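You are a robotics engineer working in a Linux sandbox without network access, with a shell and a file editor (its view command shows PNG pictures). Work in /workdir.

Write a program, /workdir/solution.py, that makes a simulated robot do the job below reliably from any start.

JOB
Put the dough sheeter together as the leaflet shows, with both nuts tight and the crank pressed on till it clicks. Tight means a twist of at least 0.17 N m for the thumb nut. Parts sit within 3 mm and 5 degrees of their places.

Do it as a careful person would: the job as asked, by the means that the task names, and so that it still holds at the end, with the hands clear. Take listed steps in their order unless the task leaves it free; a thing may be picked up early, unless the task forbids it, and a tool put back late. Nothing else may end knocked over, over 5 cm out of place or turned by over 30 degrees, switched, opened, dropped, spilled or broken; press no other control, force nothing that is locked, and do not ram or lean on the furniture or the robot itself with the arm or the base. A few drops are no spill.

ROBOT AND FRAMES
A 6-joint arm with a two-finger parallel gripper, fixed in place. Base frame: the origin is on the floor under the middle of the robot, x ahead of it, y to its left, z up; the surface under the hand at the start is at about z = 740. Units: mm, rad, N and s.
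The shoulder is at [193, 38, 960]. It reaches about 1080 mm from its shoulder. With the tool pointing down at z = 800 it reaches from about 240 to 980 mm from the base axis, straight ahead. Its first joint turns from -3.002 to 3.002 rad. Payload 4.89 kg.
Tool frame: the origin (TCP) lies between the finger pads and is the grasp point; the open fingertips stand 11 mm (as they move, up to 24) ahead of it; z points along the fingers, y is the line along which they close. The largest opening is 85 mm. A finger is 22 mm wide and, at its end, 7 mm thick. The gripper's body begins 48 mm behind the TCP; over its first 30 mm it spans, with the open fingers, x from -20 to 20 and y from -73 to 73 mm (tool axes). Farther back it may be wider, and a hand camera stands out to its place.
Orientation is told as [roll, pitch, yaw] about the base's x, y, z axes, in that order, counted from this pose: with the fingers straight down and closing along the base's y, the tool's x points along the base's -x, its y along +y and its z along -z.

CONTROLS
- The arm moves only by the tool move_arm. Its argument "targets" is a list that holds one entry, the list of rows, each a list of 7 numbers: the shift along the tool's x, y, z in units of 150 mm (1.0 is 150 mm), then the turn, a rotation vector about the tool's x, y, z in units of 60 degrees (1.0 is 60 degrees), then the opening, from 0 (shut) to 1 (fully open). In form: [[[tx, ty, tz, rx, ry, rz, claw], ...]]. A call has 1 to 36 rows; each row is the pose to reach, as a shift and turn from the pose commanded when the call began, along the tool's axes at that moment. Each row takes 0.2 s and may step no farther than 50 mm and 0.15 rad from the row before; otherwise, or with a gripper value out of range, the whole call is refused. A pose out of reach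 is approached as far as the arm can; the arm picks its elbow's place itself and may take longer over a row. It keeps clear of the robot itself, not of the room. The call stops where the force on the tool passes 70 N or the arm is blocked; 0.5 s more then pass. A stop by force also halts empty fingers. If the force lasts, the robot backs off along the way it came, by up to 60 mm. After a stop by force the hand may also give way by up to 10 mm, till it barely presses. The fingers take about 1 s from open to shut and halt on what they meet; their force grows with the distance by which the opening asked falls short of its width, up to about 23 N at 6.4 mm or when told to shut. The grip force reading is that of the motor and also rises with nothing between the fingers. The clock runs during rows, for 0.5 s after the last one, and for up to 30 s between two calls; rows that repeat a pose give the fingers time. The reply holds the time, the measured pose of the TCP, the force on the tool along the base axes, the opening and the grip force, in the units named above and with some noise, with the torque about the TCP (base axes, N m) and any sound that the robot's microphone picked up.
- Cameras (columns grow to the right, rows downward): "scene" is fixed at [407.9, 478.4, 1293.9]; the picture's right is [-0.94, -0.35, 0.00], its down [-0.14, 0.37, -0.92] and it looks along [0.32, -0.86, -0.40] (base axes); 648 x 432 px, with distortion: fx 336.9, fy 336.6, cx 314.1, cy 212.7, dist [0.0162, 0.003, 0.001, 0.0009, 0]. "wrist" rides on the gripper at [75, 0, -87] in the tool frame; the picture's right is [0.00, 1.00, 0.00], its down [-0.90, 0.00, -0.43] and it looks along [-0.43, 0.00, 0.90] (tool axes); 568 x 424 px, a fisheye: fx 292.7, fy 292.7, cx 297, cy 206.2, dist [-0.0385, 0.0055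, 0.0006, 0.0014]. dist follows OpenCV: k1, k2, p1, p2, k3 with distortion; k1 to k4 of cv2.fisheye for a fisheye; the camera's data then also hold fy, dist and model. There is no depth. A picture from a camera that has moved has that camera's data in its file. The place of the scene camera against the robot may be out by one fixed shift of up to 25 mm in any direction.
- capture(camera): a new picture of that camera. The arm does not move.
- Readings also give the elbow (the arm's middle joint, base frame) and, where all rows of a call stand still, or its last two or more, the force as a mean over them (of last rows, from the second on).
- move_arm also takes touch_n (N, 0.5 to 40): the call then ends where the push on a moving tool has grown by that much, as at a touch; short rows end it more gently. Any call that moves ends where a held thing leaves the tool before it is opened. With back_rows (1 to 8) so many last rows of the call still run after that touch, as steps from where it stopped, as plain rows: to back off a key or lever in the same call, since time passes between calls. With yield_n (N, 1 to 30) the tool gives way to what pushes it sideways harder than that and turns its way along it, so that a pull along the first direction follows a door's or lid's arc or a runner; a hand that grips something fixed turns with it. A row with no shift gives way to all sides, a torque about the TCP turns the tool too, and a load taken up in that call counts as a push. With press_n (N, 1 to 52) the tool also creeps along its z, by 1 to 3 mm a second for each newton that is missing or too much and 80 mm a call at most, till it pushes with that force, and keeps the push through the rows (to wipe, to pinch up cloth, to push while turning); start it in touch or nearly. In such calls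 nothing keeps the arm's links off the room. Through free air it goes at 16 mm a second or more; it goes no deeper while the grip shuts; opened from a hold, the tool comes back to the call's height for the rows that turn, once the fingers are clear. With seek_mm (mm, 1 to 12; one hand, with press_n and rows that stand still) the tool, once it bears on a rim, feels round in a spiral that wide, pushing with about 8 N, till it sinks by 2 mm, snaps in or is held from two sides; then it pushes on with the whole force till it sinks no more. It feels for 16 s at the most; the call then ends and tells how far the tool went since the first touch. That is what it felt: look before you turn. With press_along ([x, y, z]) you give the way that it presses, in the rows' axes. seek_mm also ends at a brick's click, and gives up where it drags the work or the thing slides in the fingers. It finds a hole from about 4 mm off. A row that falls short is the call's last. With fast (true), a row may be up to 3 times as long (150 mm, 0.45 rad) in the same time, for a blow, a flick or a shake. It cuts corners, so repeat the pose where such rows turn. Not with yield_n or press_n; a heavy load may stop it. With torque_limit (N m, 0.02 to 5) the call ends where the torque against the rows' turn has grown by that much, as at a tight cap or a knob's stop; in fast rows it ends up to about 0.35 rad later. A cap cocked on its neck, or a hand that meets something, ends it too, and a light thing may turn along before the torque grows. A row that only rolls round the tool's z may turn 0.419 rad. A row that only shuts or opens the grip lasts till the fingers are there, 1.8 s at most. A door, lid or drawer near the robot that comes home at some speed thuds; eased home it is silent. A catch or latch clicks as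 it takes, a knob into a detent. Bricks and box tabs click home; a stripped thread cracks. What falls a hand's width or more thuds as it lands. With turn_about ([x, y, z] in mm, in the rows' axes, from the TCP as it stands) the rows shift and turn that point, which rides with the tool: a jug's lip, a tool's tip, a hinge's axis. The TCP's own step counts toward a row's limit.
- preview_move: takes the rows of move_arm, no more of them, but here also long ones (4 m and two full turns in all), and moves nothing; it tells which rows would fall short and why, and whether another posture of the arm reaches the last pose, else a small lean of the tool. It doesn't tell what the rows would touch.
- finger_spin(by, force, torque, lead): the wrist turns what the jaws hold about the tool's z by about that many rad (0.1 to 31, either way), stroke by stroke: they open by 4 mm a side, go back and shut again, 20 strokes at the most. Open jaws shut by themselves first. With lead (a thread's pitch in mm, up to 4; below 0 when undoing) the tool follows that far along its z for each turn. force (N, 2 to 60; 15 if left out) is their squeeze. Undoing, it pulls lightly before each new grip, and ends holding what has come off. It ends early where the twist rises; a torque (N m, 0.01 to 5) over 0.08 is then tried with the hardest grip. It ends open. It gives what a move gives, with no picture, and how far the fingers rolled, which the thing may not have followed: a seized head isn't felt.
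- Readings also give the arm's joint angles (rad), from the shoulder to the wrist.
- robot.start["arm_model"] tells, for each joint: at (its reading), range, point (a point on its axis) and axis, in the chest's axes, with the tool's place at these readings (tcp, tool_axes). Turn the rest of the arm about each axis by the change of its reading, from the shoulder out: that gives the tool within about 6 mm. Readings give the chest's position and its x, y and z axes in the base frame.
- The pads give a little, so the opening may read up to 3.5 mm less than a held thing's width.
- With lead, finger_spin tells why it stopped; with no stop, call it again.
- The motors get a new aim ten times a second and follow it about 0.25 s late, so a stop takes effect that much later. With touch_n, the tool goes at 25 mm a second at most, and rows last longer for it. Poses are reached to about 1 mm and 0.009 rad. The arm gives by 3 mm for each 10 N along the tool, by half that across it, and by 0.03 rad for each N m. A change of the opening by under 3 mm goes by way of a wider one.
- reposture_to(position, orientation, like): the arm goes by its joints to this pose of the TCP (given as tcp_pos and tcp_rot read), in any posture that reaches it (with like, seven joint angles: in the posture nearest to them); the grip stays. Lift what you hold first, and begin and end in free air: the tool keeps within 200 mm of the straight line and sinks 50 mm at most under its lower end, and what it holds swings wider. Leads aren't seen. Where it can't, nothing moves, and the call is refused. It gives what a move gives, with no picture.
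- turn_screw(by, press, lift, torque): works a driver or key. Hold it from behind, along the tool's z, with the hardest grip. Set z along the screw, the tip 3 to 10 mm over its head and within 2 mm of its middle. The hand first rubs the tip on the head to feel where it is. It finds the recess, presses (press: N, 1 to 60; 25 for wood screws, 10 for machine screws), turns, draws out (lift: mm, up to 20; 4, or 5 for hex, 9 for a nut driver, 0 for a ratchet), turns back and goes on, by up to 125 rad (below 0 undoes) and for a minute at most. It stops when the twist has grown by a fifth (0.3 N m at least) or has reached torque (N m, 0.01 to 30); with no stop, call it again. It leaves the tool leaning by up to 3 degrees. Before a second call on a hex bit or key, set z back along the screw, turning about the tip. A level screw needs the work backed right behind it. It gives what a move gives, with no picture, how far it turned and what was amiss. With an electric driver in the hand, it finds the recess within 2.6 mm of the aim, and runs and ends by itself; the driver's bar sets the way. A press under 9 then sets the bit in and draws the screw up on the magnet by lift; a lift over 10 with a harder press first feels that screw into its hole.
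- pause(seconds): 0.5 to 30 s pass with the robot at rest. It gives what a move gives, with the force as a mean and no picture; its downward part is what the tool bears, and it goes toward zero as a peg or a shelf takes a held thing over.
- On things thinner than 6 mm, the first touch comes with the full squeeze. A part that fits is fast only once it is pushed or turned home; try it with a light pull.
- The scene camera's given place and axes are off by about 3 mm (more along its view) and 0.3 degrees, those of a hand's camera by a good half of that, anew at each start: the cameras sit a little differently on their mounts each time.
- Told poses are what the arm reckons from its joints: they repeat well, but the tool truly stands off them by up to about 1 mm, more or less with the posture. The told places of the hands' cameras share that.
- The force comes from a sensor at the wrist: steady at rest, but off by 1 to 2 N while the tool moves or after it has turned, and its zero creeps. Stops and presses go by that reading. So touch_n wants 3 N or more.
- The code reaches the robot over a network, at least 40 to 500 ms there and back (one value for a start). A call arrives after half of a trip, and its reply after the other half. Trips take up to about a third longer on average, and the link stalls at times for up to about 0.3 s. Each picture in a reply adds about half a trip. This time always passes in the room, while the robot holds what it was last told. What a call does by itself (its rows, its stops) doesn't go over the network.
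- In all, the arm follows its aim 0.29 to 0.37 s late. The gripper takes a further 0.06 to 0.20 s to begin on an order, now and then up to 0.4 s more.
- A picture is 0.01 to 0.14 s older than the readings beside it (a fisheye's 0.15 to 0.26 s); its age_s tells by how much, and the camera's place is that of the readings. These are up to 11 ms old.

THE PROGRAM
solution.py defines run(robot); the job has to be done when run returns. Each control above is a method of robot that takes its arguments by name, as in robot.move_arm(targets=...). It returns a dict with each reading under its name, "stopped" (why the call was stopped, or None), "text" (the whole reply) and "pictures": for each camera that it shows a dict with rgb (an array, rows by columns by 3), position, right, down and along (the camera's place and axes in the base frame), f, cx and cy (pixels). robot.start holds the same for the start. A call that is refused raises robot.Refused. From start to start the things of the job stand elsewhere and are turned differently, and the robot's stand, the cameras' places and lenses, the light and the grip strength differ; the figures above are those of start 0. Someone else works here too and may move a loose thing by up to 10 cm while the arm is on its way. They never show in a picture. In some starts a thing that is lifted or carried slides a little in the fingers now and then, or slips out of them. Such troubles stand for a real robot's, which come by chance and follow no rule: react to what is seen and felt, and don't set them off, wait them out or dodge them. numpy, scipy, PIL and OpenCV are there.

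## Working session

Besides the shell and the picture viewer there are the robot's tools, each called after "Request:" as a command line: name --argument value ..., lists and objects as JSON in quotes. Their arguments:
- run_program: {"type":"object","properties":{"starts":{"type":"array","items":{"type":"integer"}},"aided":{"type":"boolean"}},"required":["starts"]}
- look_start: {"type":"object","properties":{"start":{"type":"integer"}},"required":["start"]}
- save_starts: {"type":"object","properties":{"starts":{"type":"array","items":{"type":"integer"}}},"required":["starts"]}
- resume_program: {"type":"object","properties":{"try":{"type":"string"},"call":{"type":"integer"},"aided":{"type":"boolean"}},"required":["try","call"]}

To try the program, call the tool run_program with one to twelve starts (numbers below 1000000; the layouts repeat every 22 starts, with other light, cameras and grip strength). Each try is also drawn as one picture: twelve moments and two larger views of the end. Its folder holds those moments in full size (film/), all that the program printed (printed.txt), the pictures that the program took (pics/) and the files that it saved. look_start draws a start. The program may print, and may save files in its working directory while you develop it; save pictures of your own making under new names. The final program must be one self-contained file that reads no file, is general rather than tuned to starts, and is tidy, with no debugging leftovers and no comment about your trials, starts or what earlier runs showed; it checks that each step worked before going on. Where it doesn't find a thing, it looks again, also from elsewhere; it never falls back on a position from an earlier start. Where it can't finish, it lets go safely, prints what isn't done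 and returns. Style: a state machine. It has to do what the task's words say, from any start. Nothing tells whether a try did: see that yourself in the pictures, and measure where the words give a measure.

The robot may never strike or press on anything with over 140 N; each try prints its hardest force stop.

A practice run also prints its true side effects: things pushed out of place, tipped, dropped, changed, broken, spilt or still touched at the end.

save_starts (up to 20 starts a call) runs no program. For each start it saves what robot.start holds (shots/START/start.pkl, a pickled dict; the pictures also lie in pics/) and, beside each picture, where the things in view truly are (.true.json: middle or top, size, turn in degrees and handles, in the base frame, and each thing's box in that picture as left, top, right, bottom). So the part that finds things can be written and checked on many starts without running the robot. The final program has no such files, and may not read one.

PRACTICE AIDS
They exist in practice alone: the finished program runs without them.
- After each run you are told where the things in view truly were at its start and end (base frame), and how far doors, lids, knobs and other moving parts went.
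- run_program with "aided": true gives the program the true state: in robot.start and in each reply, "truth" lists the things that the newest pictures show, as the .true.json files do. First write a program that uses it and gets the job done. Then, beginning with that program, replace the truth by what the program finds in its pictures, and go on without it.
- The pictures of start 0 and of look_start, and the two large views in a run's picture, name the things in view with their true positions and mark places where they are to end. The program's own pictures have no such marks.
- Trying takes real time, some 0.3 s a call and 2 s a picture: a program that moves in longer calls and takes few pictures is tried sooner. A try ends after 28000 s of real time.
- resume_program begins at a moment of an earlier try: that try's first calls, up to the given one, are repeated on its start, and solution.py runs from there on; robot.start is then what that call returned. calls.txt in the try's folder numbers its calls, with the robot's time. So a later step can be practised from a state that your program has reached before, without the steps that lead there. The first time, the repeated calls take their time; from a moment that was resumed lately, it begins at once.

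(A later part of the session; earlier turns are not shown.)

Request:
run_program --starts '[56,57,58,59,60,61,62,63,64]'

```text
start 56: the program ran to its end; ended at 1093 s after 312 calls; force stops 0; side effects: none; picture: runs/026_start56/film.png
truly, at the start (base frame, mm): feed table middle [706.0, -423.0, 789.0], turned -105.0 degrees; take-off table middle [609.0, -333.0, 772.0], turned -131.0 degrees; flour pan middle [324.0, -664.0, 751.0], turned -124.0 degrees; bed block middle [805.0, -525.0, 751.0], turned 58.0 degrees; bed block middle [247.0, -517.0, 751.0], turned 65.0 degrees; gap block middle [796.0, -181.0, 761.0], turned 84.0 degrees; gap block middle [229.0, -618.0, 761.0], turned 132.0 degrees; top block middle [533.0, -607.0, 750.0], turned -14.0 degrees; top block middle [160.0, -717.0, 750.0], turned 11.0 degrees; plain roller middle [646.0, -176.0, 774.0], turned -48.0 degrees; drive roller middle [585.0, -130.0, 774.0], turned -38.0 degrees; finger guard middle [369.0, -759.0, 776.0], turned -150.0 degrees; cap bar middle [282.0, -434.0, 746.0], turned -167.0 degrees; cap bar middle [197.0, -539.0, 746.0], turned -141.0 degrees; thumb nut middle [432.0, -249.0, 748.0], turned 136.0 degrees; thumb nut middle [126.0, -546.0, 748.0], turned -7.0 degrees
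truly, at the end (base frame, mm): feed table middle [499.0, -521.0, 803.0], turned -135.0 degrees; take-off table middle [420.0, -442.0, 786.0], turned 45.0 degrees; flour pan middle [459.0, -481.0, 765.0], turned -135.0 degrees; bed block middle [389.0, -551.0, 811.0], turned 45.0 degrees; gap block middle [389.0, -551.0, 843.0], turned 45.0 degrees; gap block middle [530.0, -410.0, 843.0], turned -135.0 degrees; top block middle [390.0, -551.0, 875.0], turned -135.0 degrees; top block middle [530.0, -411.0, 875.0], turned 45.0 degrees; plain roller middle [460.0, -481.0, 865.0], turned -45.0 degrees; drive roller middle [448.0, -491.0, 822.0], turned -45.0 degrees; finger guard middle [480.0, -501.0, 882.0], turned -135.0 degrees; cap bar middle [530.0, -411.0, 894.0], turned -136.0 degrees; cap bar middle [390.0, -550.0, 894.0], turned -135.0 degrees; thumb nut middle [509.0, -390.0, 908.0], turned 95.0 degrees; thumb nut middle [369.0, -530.0, 908.0], turned -20.0 degrees; crank middle [344.0, -596.0, 795.0], turned -44.0 degrees
The dough sheeter is put together.

start 57: the program ran to its end; ended at 1086 s after 313 calls; force stops 0; side effects: none; picture: runs/026_start57/film.png
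truly, at the start (base frame, mm): feed table middle [916.0, -400.0, 789.0], turned 140.0 degrees; take-off table middle [722.0, -371.0, 772.0], turned -139.0 degrees; flour pan middle [723.0, -600.0, 751.0], turned -140.0 degrees; bed block middle [925.0, -264.0, 751.0], turned -131.0 degrees; bed block middle [619.0, -706.0, 751.0], turned 170.0 degrees; gap block middle [853.0, -455.0, 761.0], turned -7.0 degrees; gap block middle [308.0, -761.0, 761.0], turned -107.0 degrees; top block middle [477.0, -344.0, 750.0], turned 58.0 degrees; top block middle [390.0, -483.0, 750.0], turned -59.0 degrees; plain roller middle [725.0, -241.0, 774.0], turned -38.0 degrees; drive roller middle [657.0, -206.0, 774.0], turned -28.0 degrees; finger guard middle [436.0, -796.0, 776.0], turned -118.0 degrees; cap bar middle [382.0, -627.0, 746.0], turned 157.0 degrees; cap bar middle [213.0, -781.0, 746.0], turned 51.0 degrees; thumb nut middle [612.0, -359.0, 748.0], turned 126.0 degrees; thumb nut middle [459.0, -435.0, 748.0], turned 135.0 degrees
truly, at the end (base frame, mm): feed table middle [606.0, -555.0, 803.0], turned 45.0 degrees; take-off table middle [527.0, -477.0, 786.0], turned 45.0 degrees; bed block middle [496.0, -586.0, 811.0], turned -135.0 degrees; gap block middle [496.0, -587.0, 843.0], turned 45.0 degrees; top block middle [636.0, -446.0, 875.0], turned 45.0 degrees; top block middle [496.0, -587.0, 875.0], turned -135.0 degrees; plain roller middle [565.0, -517.0, 865.0], turned -45.0 degrees; drive roller middle [555.0, -527.0, 822.0], turned -45.0 degrees; finger guard middle [585.0, -537.0, 882.0], turned -135.0 degrees; cap bar middle [636.0, -447.0, 894.0], turned -135.0 degrees; cap bar middle [496.0, -586.0, 894.0], turned 45.0 degrees; thumb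 nut middle [475.0, -566.0, 908.0], turned 162.0 degrees; thumb nut middle [615.0, -426.0, 908.0], turned 137.0 degrees; crank middle [450.0, -632.0, 795.0], turned -44.0 degrees; sheeter frame middle [566.0, -516.0, 825.0], turned -135.0 degrees; guard rest middle [438.0, -797.0, 751.0], turned -118.0 degrees
right top block: stopped in row 1: the held thing left the tool; the commanded pose is now the measured one
The dough sheeter is put together.

start 58: the program ran to its end; ended at 1148 s after 314 calls; force stops 0; side effects: none; picture: runs/026_start58/film.png
truly, at the start (base frame, mm): feed table middle [831.0, -338.0, 789.0], turned 119.0 degrees; take-off table middle [894.0, -253.0, 772.0], turned -45.0 degrees; flour pan middle [344.0, -635.0, 751.0], turned -126.0 degrees; bed block middle [817.0, -126.0, 751.0], turned 151.0 degrees; bed block middle [386.0, -496.0, 751.0], turned -81.0 degrees; gap block middle [752.0, -488.0, 761.0], turned -129.0 degrees; gap block middle [634.0, -613.0, 761.0], turned 167.0 degrees; top block middle [113.0, -647.0, 750.0], turned -142.0 degrees; top block middle [240.0, -740.0, 750.0], turned -23.0 degrees; plain roller middle [689.0, -124.0, 774.0], turned -45.0 degrees; drive roller middle [626.0, -80.0, 774.0], turned -35.0 degrees; finger guard middle [433.0, -720.0, 776.0], turned -146.0 degrees; cap bar middle [218.0, -430.0, 746.0], turned 135.0 degrees; cap bar middle [298.0, -456.0, 746.0], turned -35.0 degrees; thumb nut middle [513.0, -219.0, 748.0], turned -174.0 degrees; thumb nut middle [393.0, -322.0, 748.0], turned 33.0 degrees
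truly, at the end (base frame, mm): feed table middle [570.0, -450.0, 803.0], turned -135.0 degrees; take-off table middle [491.0, -371.0, 786.0], turned 45.0 degrees; bed block middle [460.0, -480.0, 811.0], turned 45.0 degrees; gap block middle [460.0, -481.0, 843.0], turned -135.0 degrees; top block middle [601.0, -340.0, 875.0], turned -135.0 degrees; top block middle [460.0, -480.0, 875.0], turned 45.0 degrees; plain roller middle [531.0, -409.0, 865.0], turned -45.0 degrees; drive roller middle [519.0, -421.0, 822.0], turned -45.0 degrees; finger guard middle [551.0, -430.0, 882.0], turned 45.0 degrees; cap bar middle [600.0, -340.0, 894.0], turned -135.0 degrees; cap bar middle [460.0, -481.0, 894.0], turned 45.0 degrees; thumb nut middle [440.0, -460.0, 908.0], turned 143.0 degrees; thumb nut middle [580.0, -320.0, 908.0], turned 28.0 degrees; crank middle [415.0, -526.0, 795.0], turned 135.0 degrees; sheeter frame middle [530.0, -410.0, 825.0], turned -135.0 degrees; guard rest middle [433.0, -722.0, 751.0], turned -146.0 degrees
The dough sheeter is put together.

start 59: the program ran to its end; ended at 1255 s after 352 calls; force stops 0; side effects: none; picture: runs/026_start59/film.png
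truly, at the start (base frame, mm): feed table middle [654.0, -488.0, 789.0], turned -131.0 degrees; take-off table middle [632.0, -396.0, 772.0], turned -135.0 degrees; flour pan middle [273.0, -801.0, 751.0], turned -129.0 degrees; bed block middle [712.0, -534.0, 751.0], turned -32.0 degrees; bed block middle [129.0, -642.0, 751.0], turned 24.0 degrees; gap block middle [765.0, -310.0, 761.0], turned -49.0 degrees; gap block middle [95.0, -924.0, 761.0], turned 177.0 degrees; top block middle [249.0, -973.0, 750.0], turned -178.0 degrees; top block middle [395.0, -885.0, 750.0], turned -91.0 degrees; plain roller middle [562.0, -339.0, 774.0], turned -52.0 degrees; drive roller middle [504.0, -289.0, 774.0], turned -42.0 degrees; finger guard middle [316.0, -849.0, 776.0], turned -135.0 degrees; cap bar middle [223.0, -691.0, 746.0], turned 152.0 degrees; cap bar middle [149.0, -784.0, 746.0], turned -71.0 degrees; thumb nut middle [545.0, -710.0, 748.0], turned 152.0 degrees; thumb nut middle [455.0, -768.0, 748.0], turned 109.0 degrees
truly, at the end (base frame, mm): feed table middle [464.0, -627.0, 803.0], turned -135.0 degrees; take-off table middle [385.0, -547.0, 786.0], turned 45.0 degrees; flour pan middle [424.0, -587.0, 765.0], turned 45.0 degrees; bed block middle [354.0, -657.0, 811.0], turned 45.0 degrees; gap block middle [495.0, -516.0, 843.0], turned -135.0 degrees; gap block middle [354.0, -657.0, 843.0], turned -135.0 degrees; top block middle [355.0, -657.0, 875.0], turned -135.0 degrees; top block middle [495.0, -517.0, 875.0], turned -135.0 degrees; plain roller middle [425.0, -587.0, 865.0], turned 135.0 degrees; drive roller middle [414.0, -598.0, 822.0], turned -45.0 degrees; finger guard middle [444.0, -607.0, 882.0], turned -135.0 degrees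; cap bar middle [494.0, -517.0, 894.0], turned -135.0 degrees; cap bar middle [355.0, -657.0, 894.0], turned 45.0 degrees; thumb nut middle [474.0, -496.0, 908.0], turned 133.0 degrees; thumb nut middle [334.0, -636.0, 908.0], turned 62.0 degrees; crank middle [309.0, -703.0, 795.0], turned 120.0 degrees
take-off table: it has been moved
The dough sheeter is put together.

start 60: the program ran to its end; ended at 1280 s after 325 calls; force stops 0; side effects: none; picture: runs/026_start60/film.png
truly, at the start (base frame, mm): feed table middle [838.0, -366.0, 789.0], turned 36.0 degrees; take-off table middle [729.0, -335.0, 772.0], turned -131.0 degrees; flour pan middle [471.0, -829.0, 751.0], turned 55.0 degrees; bed block middle [928.0, -275.0, 751.0], turned 157.0 degrees; bed block middle [309.0, -526.0, 751.0], turned -6.0 degrees; gap block middle [969.0, -390.0, 761.0], turned 21.0 degrees; gap block middle [353.0, -684.0, 761.0], turned -176.0 degrees; top block middle [473.0, -331.0, 750.0], turned 135.0 degrees; top block middle [272.0, -630.0, 750.0], turned -67.0 degrees; plain roller middle [691.0, -214.0, 774.0], turned -35.0 degrees; drive roller middle [621.0, -182.0, 774.0], turned -25.0 degrees; finger guard middle [424.0, -742.0, 776.0], turned -135.0 degrees; cap bar middle [372.0, -407.0, 746.0], turned 79.0 degrees; cap bar middle [402.0, -618.0, 746.0], turned 104.0 degrees; thumb nut middle [664.0, -588.0, 748.0], turned -174.0 degrees; thumb nut middle [192.0, -620.0, 748.0], turned 104.0 degrees
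truly, at the end (base frame, mm): feed table middle [570.0, -521.0, 803.0], turned -135.0 degrees; take-off table middle [491.0, -442.0, 786.0], turned 45.0 degrees; bed block middle [461.0, -551.0, 811.0], turned 45.0 degrees; gap block middle [460.0, -551.0, 843.0], turned 45.0 degrees; top block middle [601.0, -411.0, 875.0], turned -135.0 degrees; top block middle [461.0, -551.0, 875.0], turned 45.0 degrees; plain roller middle [531.0, -481.0, 865.0], turned 135.0 degrees; drive roller middle [520.0, -492.0, 822.0], turned -45.0 degrees; finger guard middle [551.0, -501.0, 882.0], turned -135.0 degrees; cap bar middle [600.0, -411.0, 894.0], turned 45.0 degrees; cap bar middle [460.0, -551.0, 894.0], turned 45.0 degrees; thumb nut middle [440.0, -530.0, 908.0], turned 151.0 degrees; thumb nut middle [580.0, -390.0, 908.0], turned 133.0 degrees; crank middle [415.0, -597.0, 795.0], turned 134.0 degrees; sheeter frame middle [530.0, -481.0, 825.0], turned -135.0 degrees; guard rest middle [425.0, -744.0, 751.0], turned -135.0 degrees
The dough sheeter is put together.

start 61: the program ran to its end; ended at 1220 s after 348 calls; force stops 0; side effects: none; picture: runs/026_start61/film.png
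truly, at the start (base frame, mm): feed table middle [821.0, -517.0, 789.0], turned -41.0 degrees; take-off table middle [589.0, -456.0, 772.0], turned 32.0 degrees; flour pan middle [457.0, -826.0, 751.0], turned 44.0 degrees; bed block middle [579.0, -647.0, 751.0], turned 112.0 degrees; bed block middle [341.0, -806.0, 751.0], turned -11.0 degrees; gap block middle [631.0, -540.0, 761.0], turned -155.0 degrees; gap block middle [213.0, -569.0, 761.0], turned 180.0 degrees; top block middle [70.0, -883.0, 750.0], turned 41.0 degrees; top block middle [252.0, -827.0, 750.0], turned -22.0 degrees; plain roller middle [561.0, -349.0, 774.0], turned -44.0 degrees; drive roller middle [497.0, -307.0, 774.0], turned -34.0 degrees; finger guard middle [273.0, -934.0, 776.0], turned -122.0 degrees; cap bar middle [203.0, -762.0, 746.0], turned -95.0 degrees; cap bar middle [176.0, -635.0, 746.0], turned -160.0 degrees; thumb nut middle [290.0, -404.0, 748.0], turned 165.0 degrees; thumb nut middle [83.0, -800.0, 748.0], turned -150.0 degrees
truly, at the end (base frame, mm): feed table middle [429.0, -662.0, 803.0], turned -135.0 degrees; take-off table middle [350.0, -582.0, 786.0], turned -135.0 degrees; flour pan middle [389.0, -622.0, 765.0], turned -135.0 degrees; bed block middle [319.0, -692.0, 811.0], turned -135.0 degrees; gap block middle [318.0, -692.0, 843.0], turned -135.0 degrees; gap block middle [459.0, -552.0, 843.0], turned -135.0 degrees; top block middle [318.0, -692.0, 875.0], turned 45.0 degrees; top block middle [460.0, -552.0, 875.0], turned 45.0 degrees; plain roller middle [389.0, -622.0, 865.0], turned -45.0 degrees; drive roller middle [378.0, -633.0, 822.0], turned -45.0 degrees; finger guard middle [409.0, -642.0, 882.0], turned -135.0 degrees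; cap bar middle [319.0, -692.0, 894.0], turned -135.0 degrees; cap bar middle [458.0, -552.0, 894.0], turned -135.0 degrees; thumb nut middle [438.0, -532.0, 908.0], turned 145.0 degrees; thumb nut middle [298.0, -672.0, 908.0], turned -157.0 degrees; crank middle [273.0, -738.0, 795.0], turned 135.0 degrees
feed table: stopped in row 10: the held thing left the tool; the commanded pose is now the measured one
crank: stopped in row 11: the held thing left the tool; the commanded pose is now the measured one
The dough sheeter is put together.

start 62: the program ran to its end; ended at 1355 s after 352 calls; force stops 0; side effects: none; picture: runs/026_start62/film.png
truly, at the start (base frame, mm): feed table middle [631.0, -680.0, 789.0], turned 34.0 degrees; take-off table middle [748.0, -463.0, 772.0], turned -126.0 degrees; flour pan middle [300.0, -724.0, 751.0], turned -47.0 degrees; bed block middle [871.0, -494.0, 751.0], turned 5.0 degrees; bed block middle [468.0, -832.0, 751.0], turned -28.0 degrees; gap block middle [861.0, -298.0, 761.0], turned 70.0 degrees; gap block middle [385.0, -484.0, 761.0], turned 66.0 degrees; top block middle [224.0, -896.0, 750.0], turned 45.0 degrees; top block middle [433.0, -931.0, 750.0], turned -161.0 degrees; plain roller middle [679.0, -308.0, 774.0], turned -41.0 degrees; drive roller middle [613.0, -269.0, 774.0], turned -31.0 degrees; finger guard middle [356.0, -858.0, 776.0], turned -132.0 degrees; cap bar middle [314.0, -642.0, 746.0], turned -117.0 degrees; cap bar middle [142.0, -687.0, 746.0], turned 123.0 degrees; thumb nut middle [281.0, -540.0, 748.0], turned -55.0 degrees; thumb nut middle [196.0, -710.0, 748.0], turned 2.0 degrees
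truly, at the end (base frame, mm): feed table middle [535.0, -627.0, 803.0], turned -135.0 degrees; take-off table middle [456.0, -548.0, 786.0], turned 45.0 degrees; flour pan middle [495.0, -586.0, 765.0], turned -135.0 degrees; bed block middle [425.0, -658.0, 811.0], turned 45.0 degrees; gap block middle [425.0, -658.0, 843.0], turned 45.0 degrees; gap block middle [565.0, -516.0, 843.0], turned 45.0 degrees; top block middle [565.0, -516.0, 875.0], turned 45.0 degrees; top block middle [425.0, -657.0, 875.0], turned -135.0 degrees; plain roller middle [495.0, -587.0, 865.0], turned 135.0 degrees; drive roller middle [484.0, -598.0, 822.0], turned -45.0 degrees; finger guard middle [516.0, -607.0, 882.0], turned -135.0 degrees; cap bar middle [565.0, -517.0, 894.0], turned -135.0 degrees; cap bar middle [425.0, -657.0, 894.0], turned -135.0 degrees; thumb nut middle [544.0, -496.0, 908.0], turned -54.0 degrees; thumb nut middle [404.0, -636.0, 908.0], turned -2.0 degrees; crank middle [379.0, -702.0, 795.0], turned 135.0 degrees
right gap block: it didn't go down to its seat
The dough sheeter is put together.

start 63: the program ran to its end; ended at 1510 s after 429 calls; force stops 0; side effects: none; picture: runs/026_start63/film.png
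truly, at the start (base frame, mm): feed table middle [817.0, -389.0, 789.0], turned -141.0 degrees; take-off table middle [771.0, -301.0, 772.0], turned 45.0 degrees; flour pan middle [424.0, -678.0, 751.0], turned -144.0 degrees; bed block middle [972.0, -424.0, 751.0], turned 88.0 degrees; bed block middle [399.0, -613.0, 751.0], turned -43.0 degrees; gap block middle [752.0, -562.0, 761.0], turned 107.0 degrees; gap block middle [496.0, -883.0, 761.0], turned 73.0 degrees; top block middle [232.0, -610.0, 750.0], turned -52.0 degrees; top block middle [341.0, -776.0, 750.0], turned 114.0 degrees; plain roller middle [729.0, -220.0, 774.0], turned -48.0 degrees; drive roller middle [667.0, -174.0, 774.0], turned -38.0 degrees; finger guard middle [486.0, -759.0, 776.0], turned -133.0 degrees; cap bar middle [359.0, -545.0, 746.0], turned -124.0 degrees; cap bar middle [554.0, -788.0, 746.0], turned 126.0 degrees; thumb nut middle [417.0, -421.0, 748.0], turned 107.0 degrees; thumb nut middle [321.0, -608.0, 748.0], turned -90.0 degrees
truly, at the end (base frame, mm): feed table middle [605.0, -556.0, 803.0], turned -135.0 degrees; take-off table middle [526.0, -477.0, 786.0], turned -135.0 degrees; bed block middle [496.0, -586.0, 811.0], turned 45.0 degrees; gap block middle [496.0, -587.0, 843.0], turned 45.0 degrees; top block middle [636.0, -446.0, 875.0], turned 45.0 degrees; top block middle [496.0, -586.0, 875.0], turned -134.0 degrees; plain roller middle [566.0, -516.0, 865.0], turned 135.0 degrees; drive roller middle [555.0, -527.0, 822.0], turned -45.0 degrees; finger guard middle [586.0, -536.0, 882.0], turned -135.0 degrees; cap bar middle [636.0, -446.0, 894.0], turned -135.0 degrees; cap bar middle [495.0, -586.0, 894.0], turned -135.0 degrees; thumb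 nut middle [615.0, -426.0, 908.0], turned 90.0 degrees; thumb nut middle [475.0, -566.0, 908.0], turned -123.0 degrees; crank middle [451.0, -632.0, 795.0], turned 132.0 degrees; guard rest middle [487.0, -760.0, 751.0], turned -133.0 degrees; sheeter frame middle [566.0, -516.0, 825.0], turned -135.0 degrees
take-off table: it has been moved
feed table: stopped in row 16: the held thing left the tool; the commanded pose is now the measured one
right cap bar: the fingers didn't get hold of it
right cap bar: the fingers didn't get hold of it
The dough sheeter is put together.

start 64: the program ran to its end; ended at 1243 s after 372 calls; force stops 0; side effects: none; picture: runs/026_start64/film.png
truly, at the start (base frame, mm): feed table middle [782.0, -566.0, 789.0], turned -151.0 degrees; take-off table middle [663.0, -461.0, 772.0], turned -119.0 degrees; flour pan middle [340.0, -825.0, 751.0], turned -156.0 degrees; bed block middle [832.0, -308.0, 751.0], turned 111.0 degrees; bed block middle [553.0, -728.0, 751.0], turned -138.0 degrees; gap block middle [650.0, -645.0, 761.0], turned -122.0 degrees; gap block middle [139.0, -698.0, 761.0], turned -94.0 degrees; top block middle [182.0, -894.0, 750.0], turned -30.0 degrees; top block middle [288.0, -563.0, 750.0], turned 166.0 degrees; plain roller middle [644.0, -342.0, 774.0], turned -44.0 degrees; drive roller middle [580.0, -300.0, 774.0], turned -34.0 degrees; finger guard middle [444.0, -841.0, 776.0], turned -136.0 degrees; cap bar middle [274.0, -692.0, 746.0], turned 10.0 degrees; cap bar middle [120.0, -775.0, 746.0], turned -125.0 degrees; thumb nut middle [435.0, -450.0, 748.0], turned -173.0 degrees; thumb nut middle [391.0, -478.0, 748.0], turned 21.0 degrees
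truly, at the end (base frame, mm): feed table middle [500.0, -662.0, 803.0], turned 45.0 degrees; take-off table middle [421.0, -583.0, 786.0], turned -135.0 degrees; flour pan middle [460.0, -622.0, 765.0], turned -135.0 degrees; bed block middle [390.0, -692.0, 811.0], turned -135.0 degrees; gap block middle [389.0, -693.0, 843.0], turned -135.0 degrees; gap block middle [530.0, -552.0, 843.0], turned -135.0 degrees; top block middle [389.0, -693.0, 875.0], turned 45.0 degrees; top block middle [530.0, -552.0, 875.0], turned -135.0 degrees; plain roller middle [459.0, -623.0, 865.0], turned -45.0 degrees; drive roller middle [449.0, -633.0, 822.0], turned -45.0 degrees; finger guard middle [479.0, -643.0, 882.0], turned -135.0 degrees; cap bar middle [529.0, -552.0, 894.0], turned 45.0 degrees; cap bar middle [389.0, -692.0, 894.0], turned -135.0 degrees; thumb nut middle [369.0, -672.0, 908.0], turned 153.0 degrees; thumb nut middle [509.0, -532.0, 908.0], turned -19.0 degrees; crank middle [344.0, -738.0, 795.0], turned -44.0 degrees
right gap block: the fingers didn't get hold of it
right top block: stopped in row 7: the held thing left the tool; the commanded pose is now the measured one
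crank: stopped in row 1: the held thing left the tool; the commanded pose is now the measured one
The dough sheeter is put together.
```

```bash
cd /workdir/runs; for s in 57 61 63 64; do echo "=== $s"; grep -n -B7 -A0 "TROUBLE" 026_start$s/log.txt | cut -c1-190; done
```

```text
=== 57
902-      likeness reach top block 0.72
903-    #203 t537 move_a12 {'touch_n': 6} p[ 100.2 -147.6   35.4] F[0.1 0.2 0.4] M[-0.04  0.03 -0.01] w40.0 g0  
904-GRASP [right top block] call 203 cpu 68
905-    #204 t538 move_a3  p[ 100.2 -147.7   35.5] F[0.2 0.4 0.5] M[-0.05  0.04 -0.01] w24.1 g33  
906-    #205 t540 move_a5  p[  99.8 -148.1   55.5] F[ 0.1  0.3 -0.7] M[-0.04  0.01 -0.03] w0.0 g20  
907-CARRY [right top block] call 205 cpu 68
908-    #206 t541 move_a21  p[  99.9 -148.1   55.8] F[ 0.1 -0.1  0.1] M[ 0.01  0.03 -0.02] w0.0 g25 row 1: the held thing left the tool 
909:TROUBLE stopped in row 1: the held thing left the tool; the commanded pose is now the measured one
=== 61
441-      likeness reach feed table 0.73
442-    #68 t206 move_a12 {'touch_n': 6} p[-376.6  221.3   85.8] F[0.2 0.5 0.6] M[-0.08  0.03  0.  ] w74.5 g0  
443-GRASP [feed table] call 68 cpu 53
444-    #69 t208 move_a3  p[-376.6  221.5   86.2] F[ 0.1 -0.  -0.3] M[-0.01  0.03  0.01] w57.4 g37  
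445-    #70 t210 move_a5  p[-376.7  221.5  105.8] F[ 0.4  0.3 -1.5] M[-0.03  0.06  0.  ] w57.4 g37  
446-CARRY [feed table] call 70 cpu 53
447-    #71 t212 move_a28  p[-350.1  179.   265. ] F[ 0.5 -0.1  0.1] M[-0.01  0.1   0.02] w0.0 g29 row 10: the held thing left the tool heard: thud
448:TROUBLE stopped in row 10: the held thing left the tool; the commanded pose is now the measured one
--
1336-      likeness reach crank 0.74
1337-    #293 t1056 move_a12 {'touch_n': 6} p[ 401.6 -153.1   32.3] F[ 0.1 -0.4  0.5] M[ 0.05 -0.01  0.01] w42.2 g0  
1338-GRASP [crank] call 293 cpu 93
1339-    #294 t1058 move_a3  p[ 401.6 -153.2   32.4] F[0.4 0.4 0.4] M[-0.09  0.08  0.02] w25.8 g38  
1340-    #295 t1060 move_a5  p[ 401.8 -153.2   52.3] F[0.4 0.6 0. ] M[-0.09  0.06 -0.03] w25.8 g38  
1341-CARRY [crank] call 295 cpu 93
1342-    #296 t1062 move_a11  p[ 291.8 -110.3   55.6] F[ 0.4  0.1 -0.1] M[-0.01  0.07 -0.02] w0.0 g30 row 11: the held thing left the tool 
1343:TROUBLE stopped in row 11: the held thing left the tool; the commanded pose is now the measured one
=== 63
360-    #53 t160 move_a16  p[-321.7   -7.1   93.7] F[  1.4  -1.  -10.4] M[-0.04 -0.13  0.09] w67.3 g0  
361-      likeness best_fit take-off table 0.04
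362-      likeness best_fit take-off table 0.04
363-      likeness best_fit take-off table 0.01
364-      likeness best_fit take-off table 0.01
365-      fit reach ( 0.21 -0.05  0.00 | 0.00  0.00 -0.45) 
366-      likeness reach take-off table 0.04
367:TROUBLE it has been moved
--
452-      likeness reach feed table 0.77
453-    #77 t222 move_a12 {'touch_n': 6} p[-267.2   88.9   84.8] F[ 0.2 -0.2  0.3] M[0.02 0.02 0.01] w74.4 g0  
454-GRASP [feed table] call 77 cpu 50
455-    #78 t224 move_a3  p[-267.2   88.9   85.1] F[ 0.4 -0.4  1.7] M[-0.18 -0.17 -0.02] w57.4 g24  
456-    #79 t226 move_a5  p[-267.    88.8  105.3] F[ 0.1 -0.1 -2.4] M[ 0.02  0.02 -0.01] w57.4 g24  
457-CARRY [feed table] call 79 cpu 50
458-    #80 t230 move_a31  p[-189.4   89.   265.7] F[0.2 0.1 3. ] M[ 0.06 -0.01 -0.01] w0.0 g20 row 16: the held thing left the tool heard: thud
459:TROUBLE stopped in row 16: the held thing left the tool; the commanded pose is now the measured one
--
1516-      fit reach (-0.29  0.02  0.00 | 0.00  0.00 -0.11) 
1517-      likeness reach cap bar 0.73
1518-    #324 t939 move_a12 {'touch_n': 6} p[200.4 181.9  32.1] F[ 0.2  0.1 -0.1] M[-0.04  0.04 -0.02] w40.0 g0  
1519-GRASP [right cap bar] call 324 cpu 114
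1520-    #325 t942 move_a3  p[200.7 182.4  35.8] F[-0.6 -0.9  6.5] M[-0.   -0.04 -0.04] w0.0 g14  
1521-    #326 t944 move_a3  p[200.7 182.4  36. ] F[-0.1 -0.2 -0.5] M[ 0.01 -0.   -0.02] w40.0 g0  
1522-    #327 t946 move_a3  p[199.6 176.1  76.4] F[ 0.3 -0.  -1. ] M[ 0.01  0.05 -0.03] w40.0 g0  
1523:TROUBLE the fingers didn't get hold of it
--
1581-      fit reach (-0.04 -0.05  0.00 | 0.00  0.00 -0.32) 
1582-      likeness reach cap bar 0.75
1583-    #338 t976 move_a12 {'touch_n': 6} p[203.2 193.4  33.2] F[-0.4  0.   0.2] M[ 0.02 -0.06 -0.  ] w39.7 g0  
1584-GRASP [right cap bar] call 338 cpu 118
1585-    #339 t979 move_a3  p[203.  193.7  36.1] F[-0.2 -0.2  4.8] M[ 0.01 -0.01 -0.01] w0.0 g20  
1586-    #340 t982 move_a3  p[203.1 194.   35.8] F[ 0.1  0.4 -0.5] M[-0.03  0.   -0.  ] w40.0 g0  
1587-    #341 t983 move_a3  p[202.  187.8  77.4] F[ 0.2  0.5 -0.5] M[-0.05  0.02 -0.01] w40.0 g0  
1588:TROUBLE the fingers didn't get hold of it
=== 64
729-      fit reach (-0.08 -0.39  0.00 | 0.00  0.00  0.67) 
730-      likeness reach gap block 0.70
731-    #151 t405 move_a12 {'touch_n': 6} p[-119.4  150.7   48.9] F[-0.1  0.1  0.2] M[-0.01 -0.    0.01] w40.0 g0  
732-GRASP [right gap block] call 151 cpu 69
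733-    #152 t407 move_a3  p[-119.4  150.7   48.9] F[-0.   0.   0.2] M[0.01 0.01 0.01] w0.0 g22  
734-    #153 t410 move_a3  p[-119.4  150.7   49. ] F[-0.2  0.1  0.1] M[ 0.   -0.04  0.02] w40.0 g0  
735-    #154 t411 move_a3  p[-119.3  150.4   93.4] F[-0.1  0.2 -0.2] M[-0.01 -0.02  0.02] w40.0 g0  
736:TROUBLE the fingers didn't get hold of it
--
1059-      likeness reach top block 0.72
1060-    #236 t622 move_a12 {'touch_n': 6} p[ 254.1 -144.3   36.6] F[-0.3 -0.7  0.3] M[ 0.11 -0.07  0.  ] w40.0 g0  
1061-GRASP [right top block] call 236 cpu 89
1062-    #237 t624 move_a3  p[ 254.1 -144.4   36.6] F[ 0.1 -0.3  0.6] M[ 0.05 -0.01  0.  ] w24.1 g28  
1063-    #238 t626 move_a5  p[ 254.  -144.3   56.2] F[ 0.3 -0.4 -0.8] M[0.07 0.04 0.01] w24.1 g29  
1064-CARRY [right top block] call 238 cpu 89
1065-    #239 t628 move_a17  p[ 253.5 -144.3  205.6] F[-0.4 -0.2  0.1] M[ 0.01 -0.04  0.  ] w0.0 g22 row 7: the held thing left the tool 
1066:TROUBLE stopped in row 7: the held thing left the tool; the commanded pose is now the measured one
--
1478-      likeness reach crank 0.65
1479-    #334 t1145 move_a12 {'touch_n': 6} p[457.1 -97.1  33.1] F[ 0.2 -0.4  0.4] M[0.05 0.04 0.  ] w42.5 g0  
1480-GRASP [crank] call 334 cpu 106
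1481-    #335 t1147 move_a3  p[457.1 -97.1  33.2] F[ 0.4 -0.1  0.6] M[0.05 0.06 0.  ] w25.9 g29  
1482-    #336 t1149 move_a5  p[457.3 -97.3  53.2] F[ 0.1  0.  -0.3] M[-0.01  0.01 -0.  ] w6.3 g1  
1483-CARRY [crank] call 336 cpu 106
1484-    #337 t1150 move_a23  p[457.2 -97.4  53. ] F[-0.1 -0.1  0.2] M[ 0.01  0.01 -0.04] w0.0 g23 row 1: the held thing left the tool 
1485:TROUBLE stopped in row 1: the held thing left the tool; the commanded pose is now the measured one
```

```bash
cd /workdir/runs; sed -n 345,380p 026_start63/log.txt | grep -v "likeness best_fit" | cut -c1-190; echo ...; sed -n 1480,1660p 026_start63/log.txt | grep -v "likeness \(best_fit\|rated\)" | cut -c1-190; cat ../dev/sh.py
```

```text
      likeness rated take-off table 0.70
      likeness rated take-off table 0.70
      likeness still_there plain roller 0.69
      likeness still_there feed table 0.64
PREPARE [take-off table] call 52 cpu 44
REACH [take-off table] call 52 cpu 46
    #53 t160 move_a16  p[-321.7   -7.1   93.7] F[  1.4  -1.  -10.4] M[-0.04 -0.13  0.09] w67.3 g0  
      fit reach ( 0.21 -0.05  0.00 | 0.00  0.00 -0.45) 
      likeness reach take-off table 0.04
TROUBLE it has been moved
RECOVER [take-off table] call 54 cpu 46
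CHOOSE [take-off table] call 54 cpu 46
LOCATE [take-off table] call 54 cpu 46
    #55 t165 move_a16  p[-305.9   12.5  239.7] F[ 0.4 -0.6 -6.7] M[0.   0.07 0.03] w85.2 g0  
      likeness rated take-off table 0.69
...
      likeness look_at_hand cap bar 0.73
      likeness look_at_hand cap bar 0.73
      likeness look_at_hand cap bar 0.61
      likeness look_at_hand cap bar 0.70
      fit align frame (-0.06  0.20  0.00 | 0.00  0.00 -0.02)
INSERT [left cap bar] call 314 cpu 112
    #315 t914 move_a2  p[-98.9   0.9 202.1] F[-0.1  0.  -0.3] M[ 0.01 -0.03 -0.02] w23.9 g24  
    #316 t918 move_a15 {'touch_n': 5} p[-98.8   0.7 174.4] F[ 0.1 -1.3  3.3] M[0.12 0.01 0.02] w23.9 g23  
RELEASE [left cap bar] call 316 cpu 112
    #317 t920 move_a3  p[-98.8   0.7 174.5] F[-0.  -0.3 -0.1] M[0.05 0.01 0.02] w33.2 g0  
    #318 t922 move_a6  p[-99.1   0.2 216.8] F[-0.1  0.  -0.4] M[-0.   -0.01 -0.  ] w33.2 g0  
VERIFY [left cap bar] call 318 cpu 112
      guides left cap bar ('( 0.35  0.30  0.86 | 0.01  0.08 -0.17)', '0.72')
CHOOSE [left cap bar] call 319 cpu 112
LOCATE [right cap bar] call 319 cpu 112
    #320 t928 move_a15  p[194.9 163.8 213. ] F[-0.4  0.3  0.3] M[-0.04 -0.07 -0.01] w85.2 g0  
PREPARE [right cap bar] call 321 cpu 113
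REACH [right cap bar] call 321 cpu 114
    #322 t936 move_a18  p[199.4 177.   76.7] F[-0.4  0.7  4.8] M[-0.09 -0.08 -0.01] w40.0 g0  
      fit reach (-0.29  0.02  0.00 | 0.00  0.00 -0.11) 
      likeness reach cap bar 0.73
    #324 t939 move_a12 {'touch_n': 6} p[200.4 181.9  32.1] F[ 0.2  0.1 -0.1] M[-0.04  0.04 -0.02] w40.0 g0  
GRASP [right cap bar] call 324 cpu 114
    #325 t942 move_a3  p[200.7 182.4  35.8] F[-0.6 -0.9  6.5] M[-0.   -0.04 -0.04] w0.0 g14  
    #326 t944 move_a3  p[200.7 182.4  36. ] F[-0.1 -0.2 -0.5] M[ 0.01 -0.   -0.02] w40.0 g0  
    #327 t946 move_a3  p[199.6 176.1  76.4] F[ 0.3 -0.  -1. ] M[ 0.01  0.05 -0.03] w40.0 g0  
TROUBLE the fingers didn't get hold of it
RECOVER [right cap bar] call 327 cpu 114
CHOOSE [right cap bar] call 327 cpu 114
LOCATE [right cap bar] call 327 cpu 114
    #328 t951 move_a19  p[196.2 163.1 214.7] F[ 0.1 -0.7 -4.9] M[0.16 0.04 0.  ] w85.2 g0  
EXAMINE [right cap bar] call 329 cpu 115
    #330 t955 move_a11  p[195.4 190.1 130.9] F[ 0.4 -0.3 -2.7] M[ 0.1  -0.03 -0.  ] w85.2 g0  
    #332 t959 move_a11  p[203.8 201.6 131.5] F[ 0.4 -0.9 -4.4] M[0.21 0.04 0.01] w85.2 g0  
    #334 t963 move_a11  p[207.4 186.3 131.2] F[ 0.6 -0.4 -7.1] M[0.28 0.32 0.02] w85.2 g0  
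PREPARE [right cap bar] call 335 cpu 117
REACH [right cap bar] call 335 cpu 118
    #336 t972 move_a24  p[201.9 187.9  77.9] F[ 0.1 -0.1 -0. ] M[ 0.    0.03 -0.03] w39.7 g0  
      fit reach (-0.04 -0.05  0.00 | 0.00  0.00 -0.32) 
      likeness reach cap bar 0.75
    #338 t976 move_a12 {'touch_n': 6} p[203.2 193.4  33.2] F[-0.4  0.   0.2] M[ 0.02 -0.06 -0.  ] w39.7 g0  
GRASP [right cap bar] call 338 cpu 118
    #339 t979 move_a3  p[203.  193.7  36.1] F[-0.2 -0.2  4.8] M[ 0.01 -0.01 -0.01] w0.0 g20  
    #340 t982 move_a3  p[203.1 194.   35.8] F[ 0.1  0.4 -0.5] M[-0.03  0.   -0.  ] w40.0 g0  
    #341 t983 move_a3  p[202.  187.8  77.4] F[ 0.2  0.5 -0.5] M[-0.05  0.02 -0.01] w40.0 g0  
TROUBLE the fingers didn't get hold of it
RECOVER [right cap bar] call 341 cpu 118
CHOOSE [right cap bar] call 341 cpu 118
LOCATE [right cap bar] call 341 cpu 118
    #342 t988 move_a18  p[198.3 174.7 214.8] F[ 0.2 -0.4 -4.6] M[0.13 0.03 0.04] w85.2 g0  
EXAMINE [right cap bar] call 343 cpu 119
    #344 t992 move_a11  p[197.  199.2 131.8] F[ 0.3 -0.3 -2.4] M[ 0.11 -0.05  0.02] w85.2 g0  
    #346 t996 move_a11  p[206.3 210.5 132. ] F[ 0.2 -0.5 -4.3] M[ 0.18 -0.    0.03] w85.2 g0  
    #348 t999 move_a11  p[208.8 196.6 131.3] F[ 0.4  0.1 -6.9] M[0.24 0.25 0.05] w85.2 g0  
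"""sh.py run n[:half] ... : overlay of the known things on pictures"""
from dv import *
ims=[]
for a in sys.argv[1:]:
    if '_' in a: r=a; continue
    n,half=(list(map(int,a.split(':')))+[0])[:2]; j=jobat(r,n); p=pic(r,n,j.arm.camera)
    th=([j.part] if j.part else [])+j.room.things(j.part)
    ims.append(overlay(p,th,centre=None if half else (284,212),half=half or 284,sc=(460 if len(sys.argv)<7 else 310)/(half or 284),label=f'{r} {n}'))
grid(ims,2 if len(ims)<5 else 3)
```

```bash
cd /workdir/dev; export OMP_NUM_THREADS=1; sed -n 1660,1700p ../runs/026_start63/log.txt | grep -v "likeness \(best_fit\|rated\)" | cut -c1-190; ls ../runs/026_start63/pic_3[2-5]*; python sh.py 026_start63 321 323 337 351
```

```text
PREPARE [right cap bar] call 349 cpu 122
REACH [right cap bar] call 349 cpu 123
    #350 t1010 move_a25  p[198.6 198.3  77.4] F[-0.1  0.4 -0.1] M[-0.04 -0.02  0.01] w40.0 g0  
      fit reach ( 0.01 -0.04  0.00 | 0.00  0.00 -0.19) 
      likeness reach cap bar 0.75
    #352 t1014 move_a12 {'touch_n': 6} p[203.4 203.1  32.4] F[-0.1  0.1 -0.1] M[ 0.01 -0.02 -0.01] w40.0 g0  
GRASP [right cap bar] call 352 cpu 123
    #353 t1016 move_a3  p[203.6 203.2  32.9] F[0.2 0.1 0.2] M[ 0.04 -0.   -0.02] w23.9 g24  
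    #354 t1018 move_a5  p[203.7 203.1  53. ] F[ 0.   0.  -1.2] M[ 0.01 -0.   -0.04] w23.9 g24  
CARRY [right cap bar] call 354 cpu 123
    #355 t1024 move_a22  p[ 484.7 -119.4   50.8] F[-0.2 -0.1 -2.5] M[ 0.03 -0.    0.  ] w23.9 g24  
SET_DOWN [right cap bar] call 355 cpu 123
    #356 t1028 move_a17 {'touch_n': 3} p[ 485.  -119.3   32.9] F[ 0.4 -0.1  0.7] M[0.02 0.05 0.  ] w23.9 g24 row 16: touch 
RELEASE [right cap bar] call 356 cpu 123
    #357 t1030 move_a3  p[ 485.  -119.3   32.9] F[ 0.2 -0.2 -0. ] M[0.01 0.01 0.  ] w40.0 g0  
    #358 t1032 move_a6  p[ 486.3 -125.9   77.2] F[ 0.2 -0.2 -0.6] M[ 0.04  0.04 -0.02] w40.0 g0  
CHOOSE [right cap bar] call 358 cpu 123
LOCATE [right cap bar] call 358 cpu 123
    #359 t1034 move_a9  p[ 496.9 -100.5  214.5] F[ 0.4 -0.4 -0.9] M[ 0.04  0.05 -0.02] w85.2 g0  
../runs/026_start63/pic_321_locate.pkl
../runs/026_start63/pic_323_reach.pkl
../runs/026_start63/pic_329_locate.pkl
../runs/026_start63/pic_331_examine.pkl
../runs/026_start63/pic_333_examine.pkl
../runs/026_start63/pic_335_examine.pkl
../runs/026_start63/pic_337_reach.pkl
../runs/026_start63/pic_343_locate.pkl
../runs/026_start63/pic_345_examine.pkl
../runs/026_start63/pic_347_examine.pkl
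../runs/026_start63/pic_349_examine.pkl
../runs/026_start63/pic_351_reach.pkl
```

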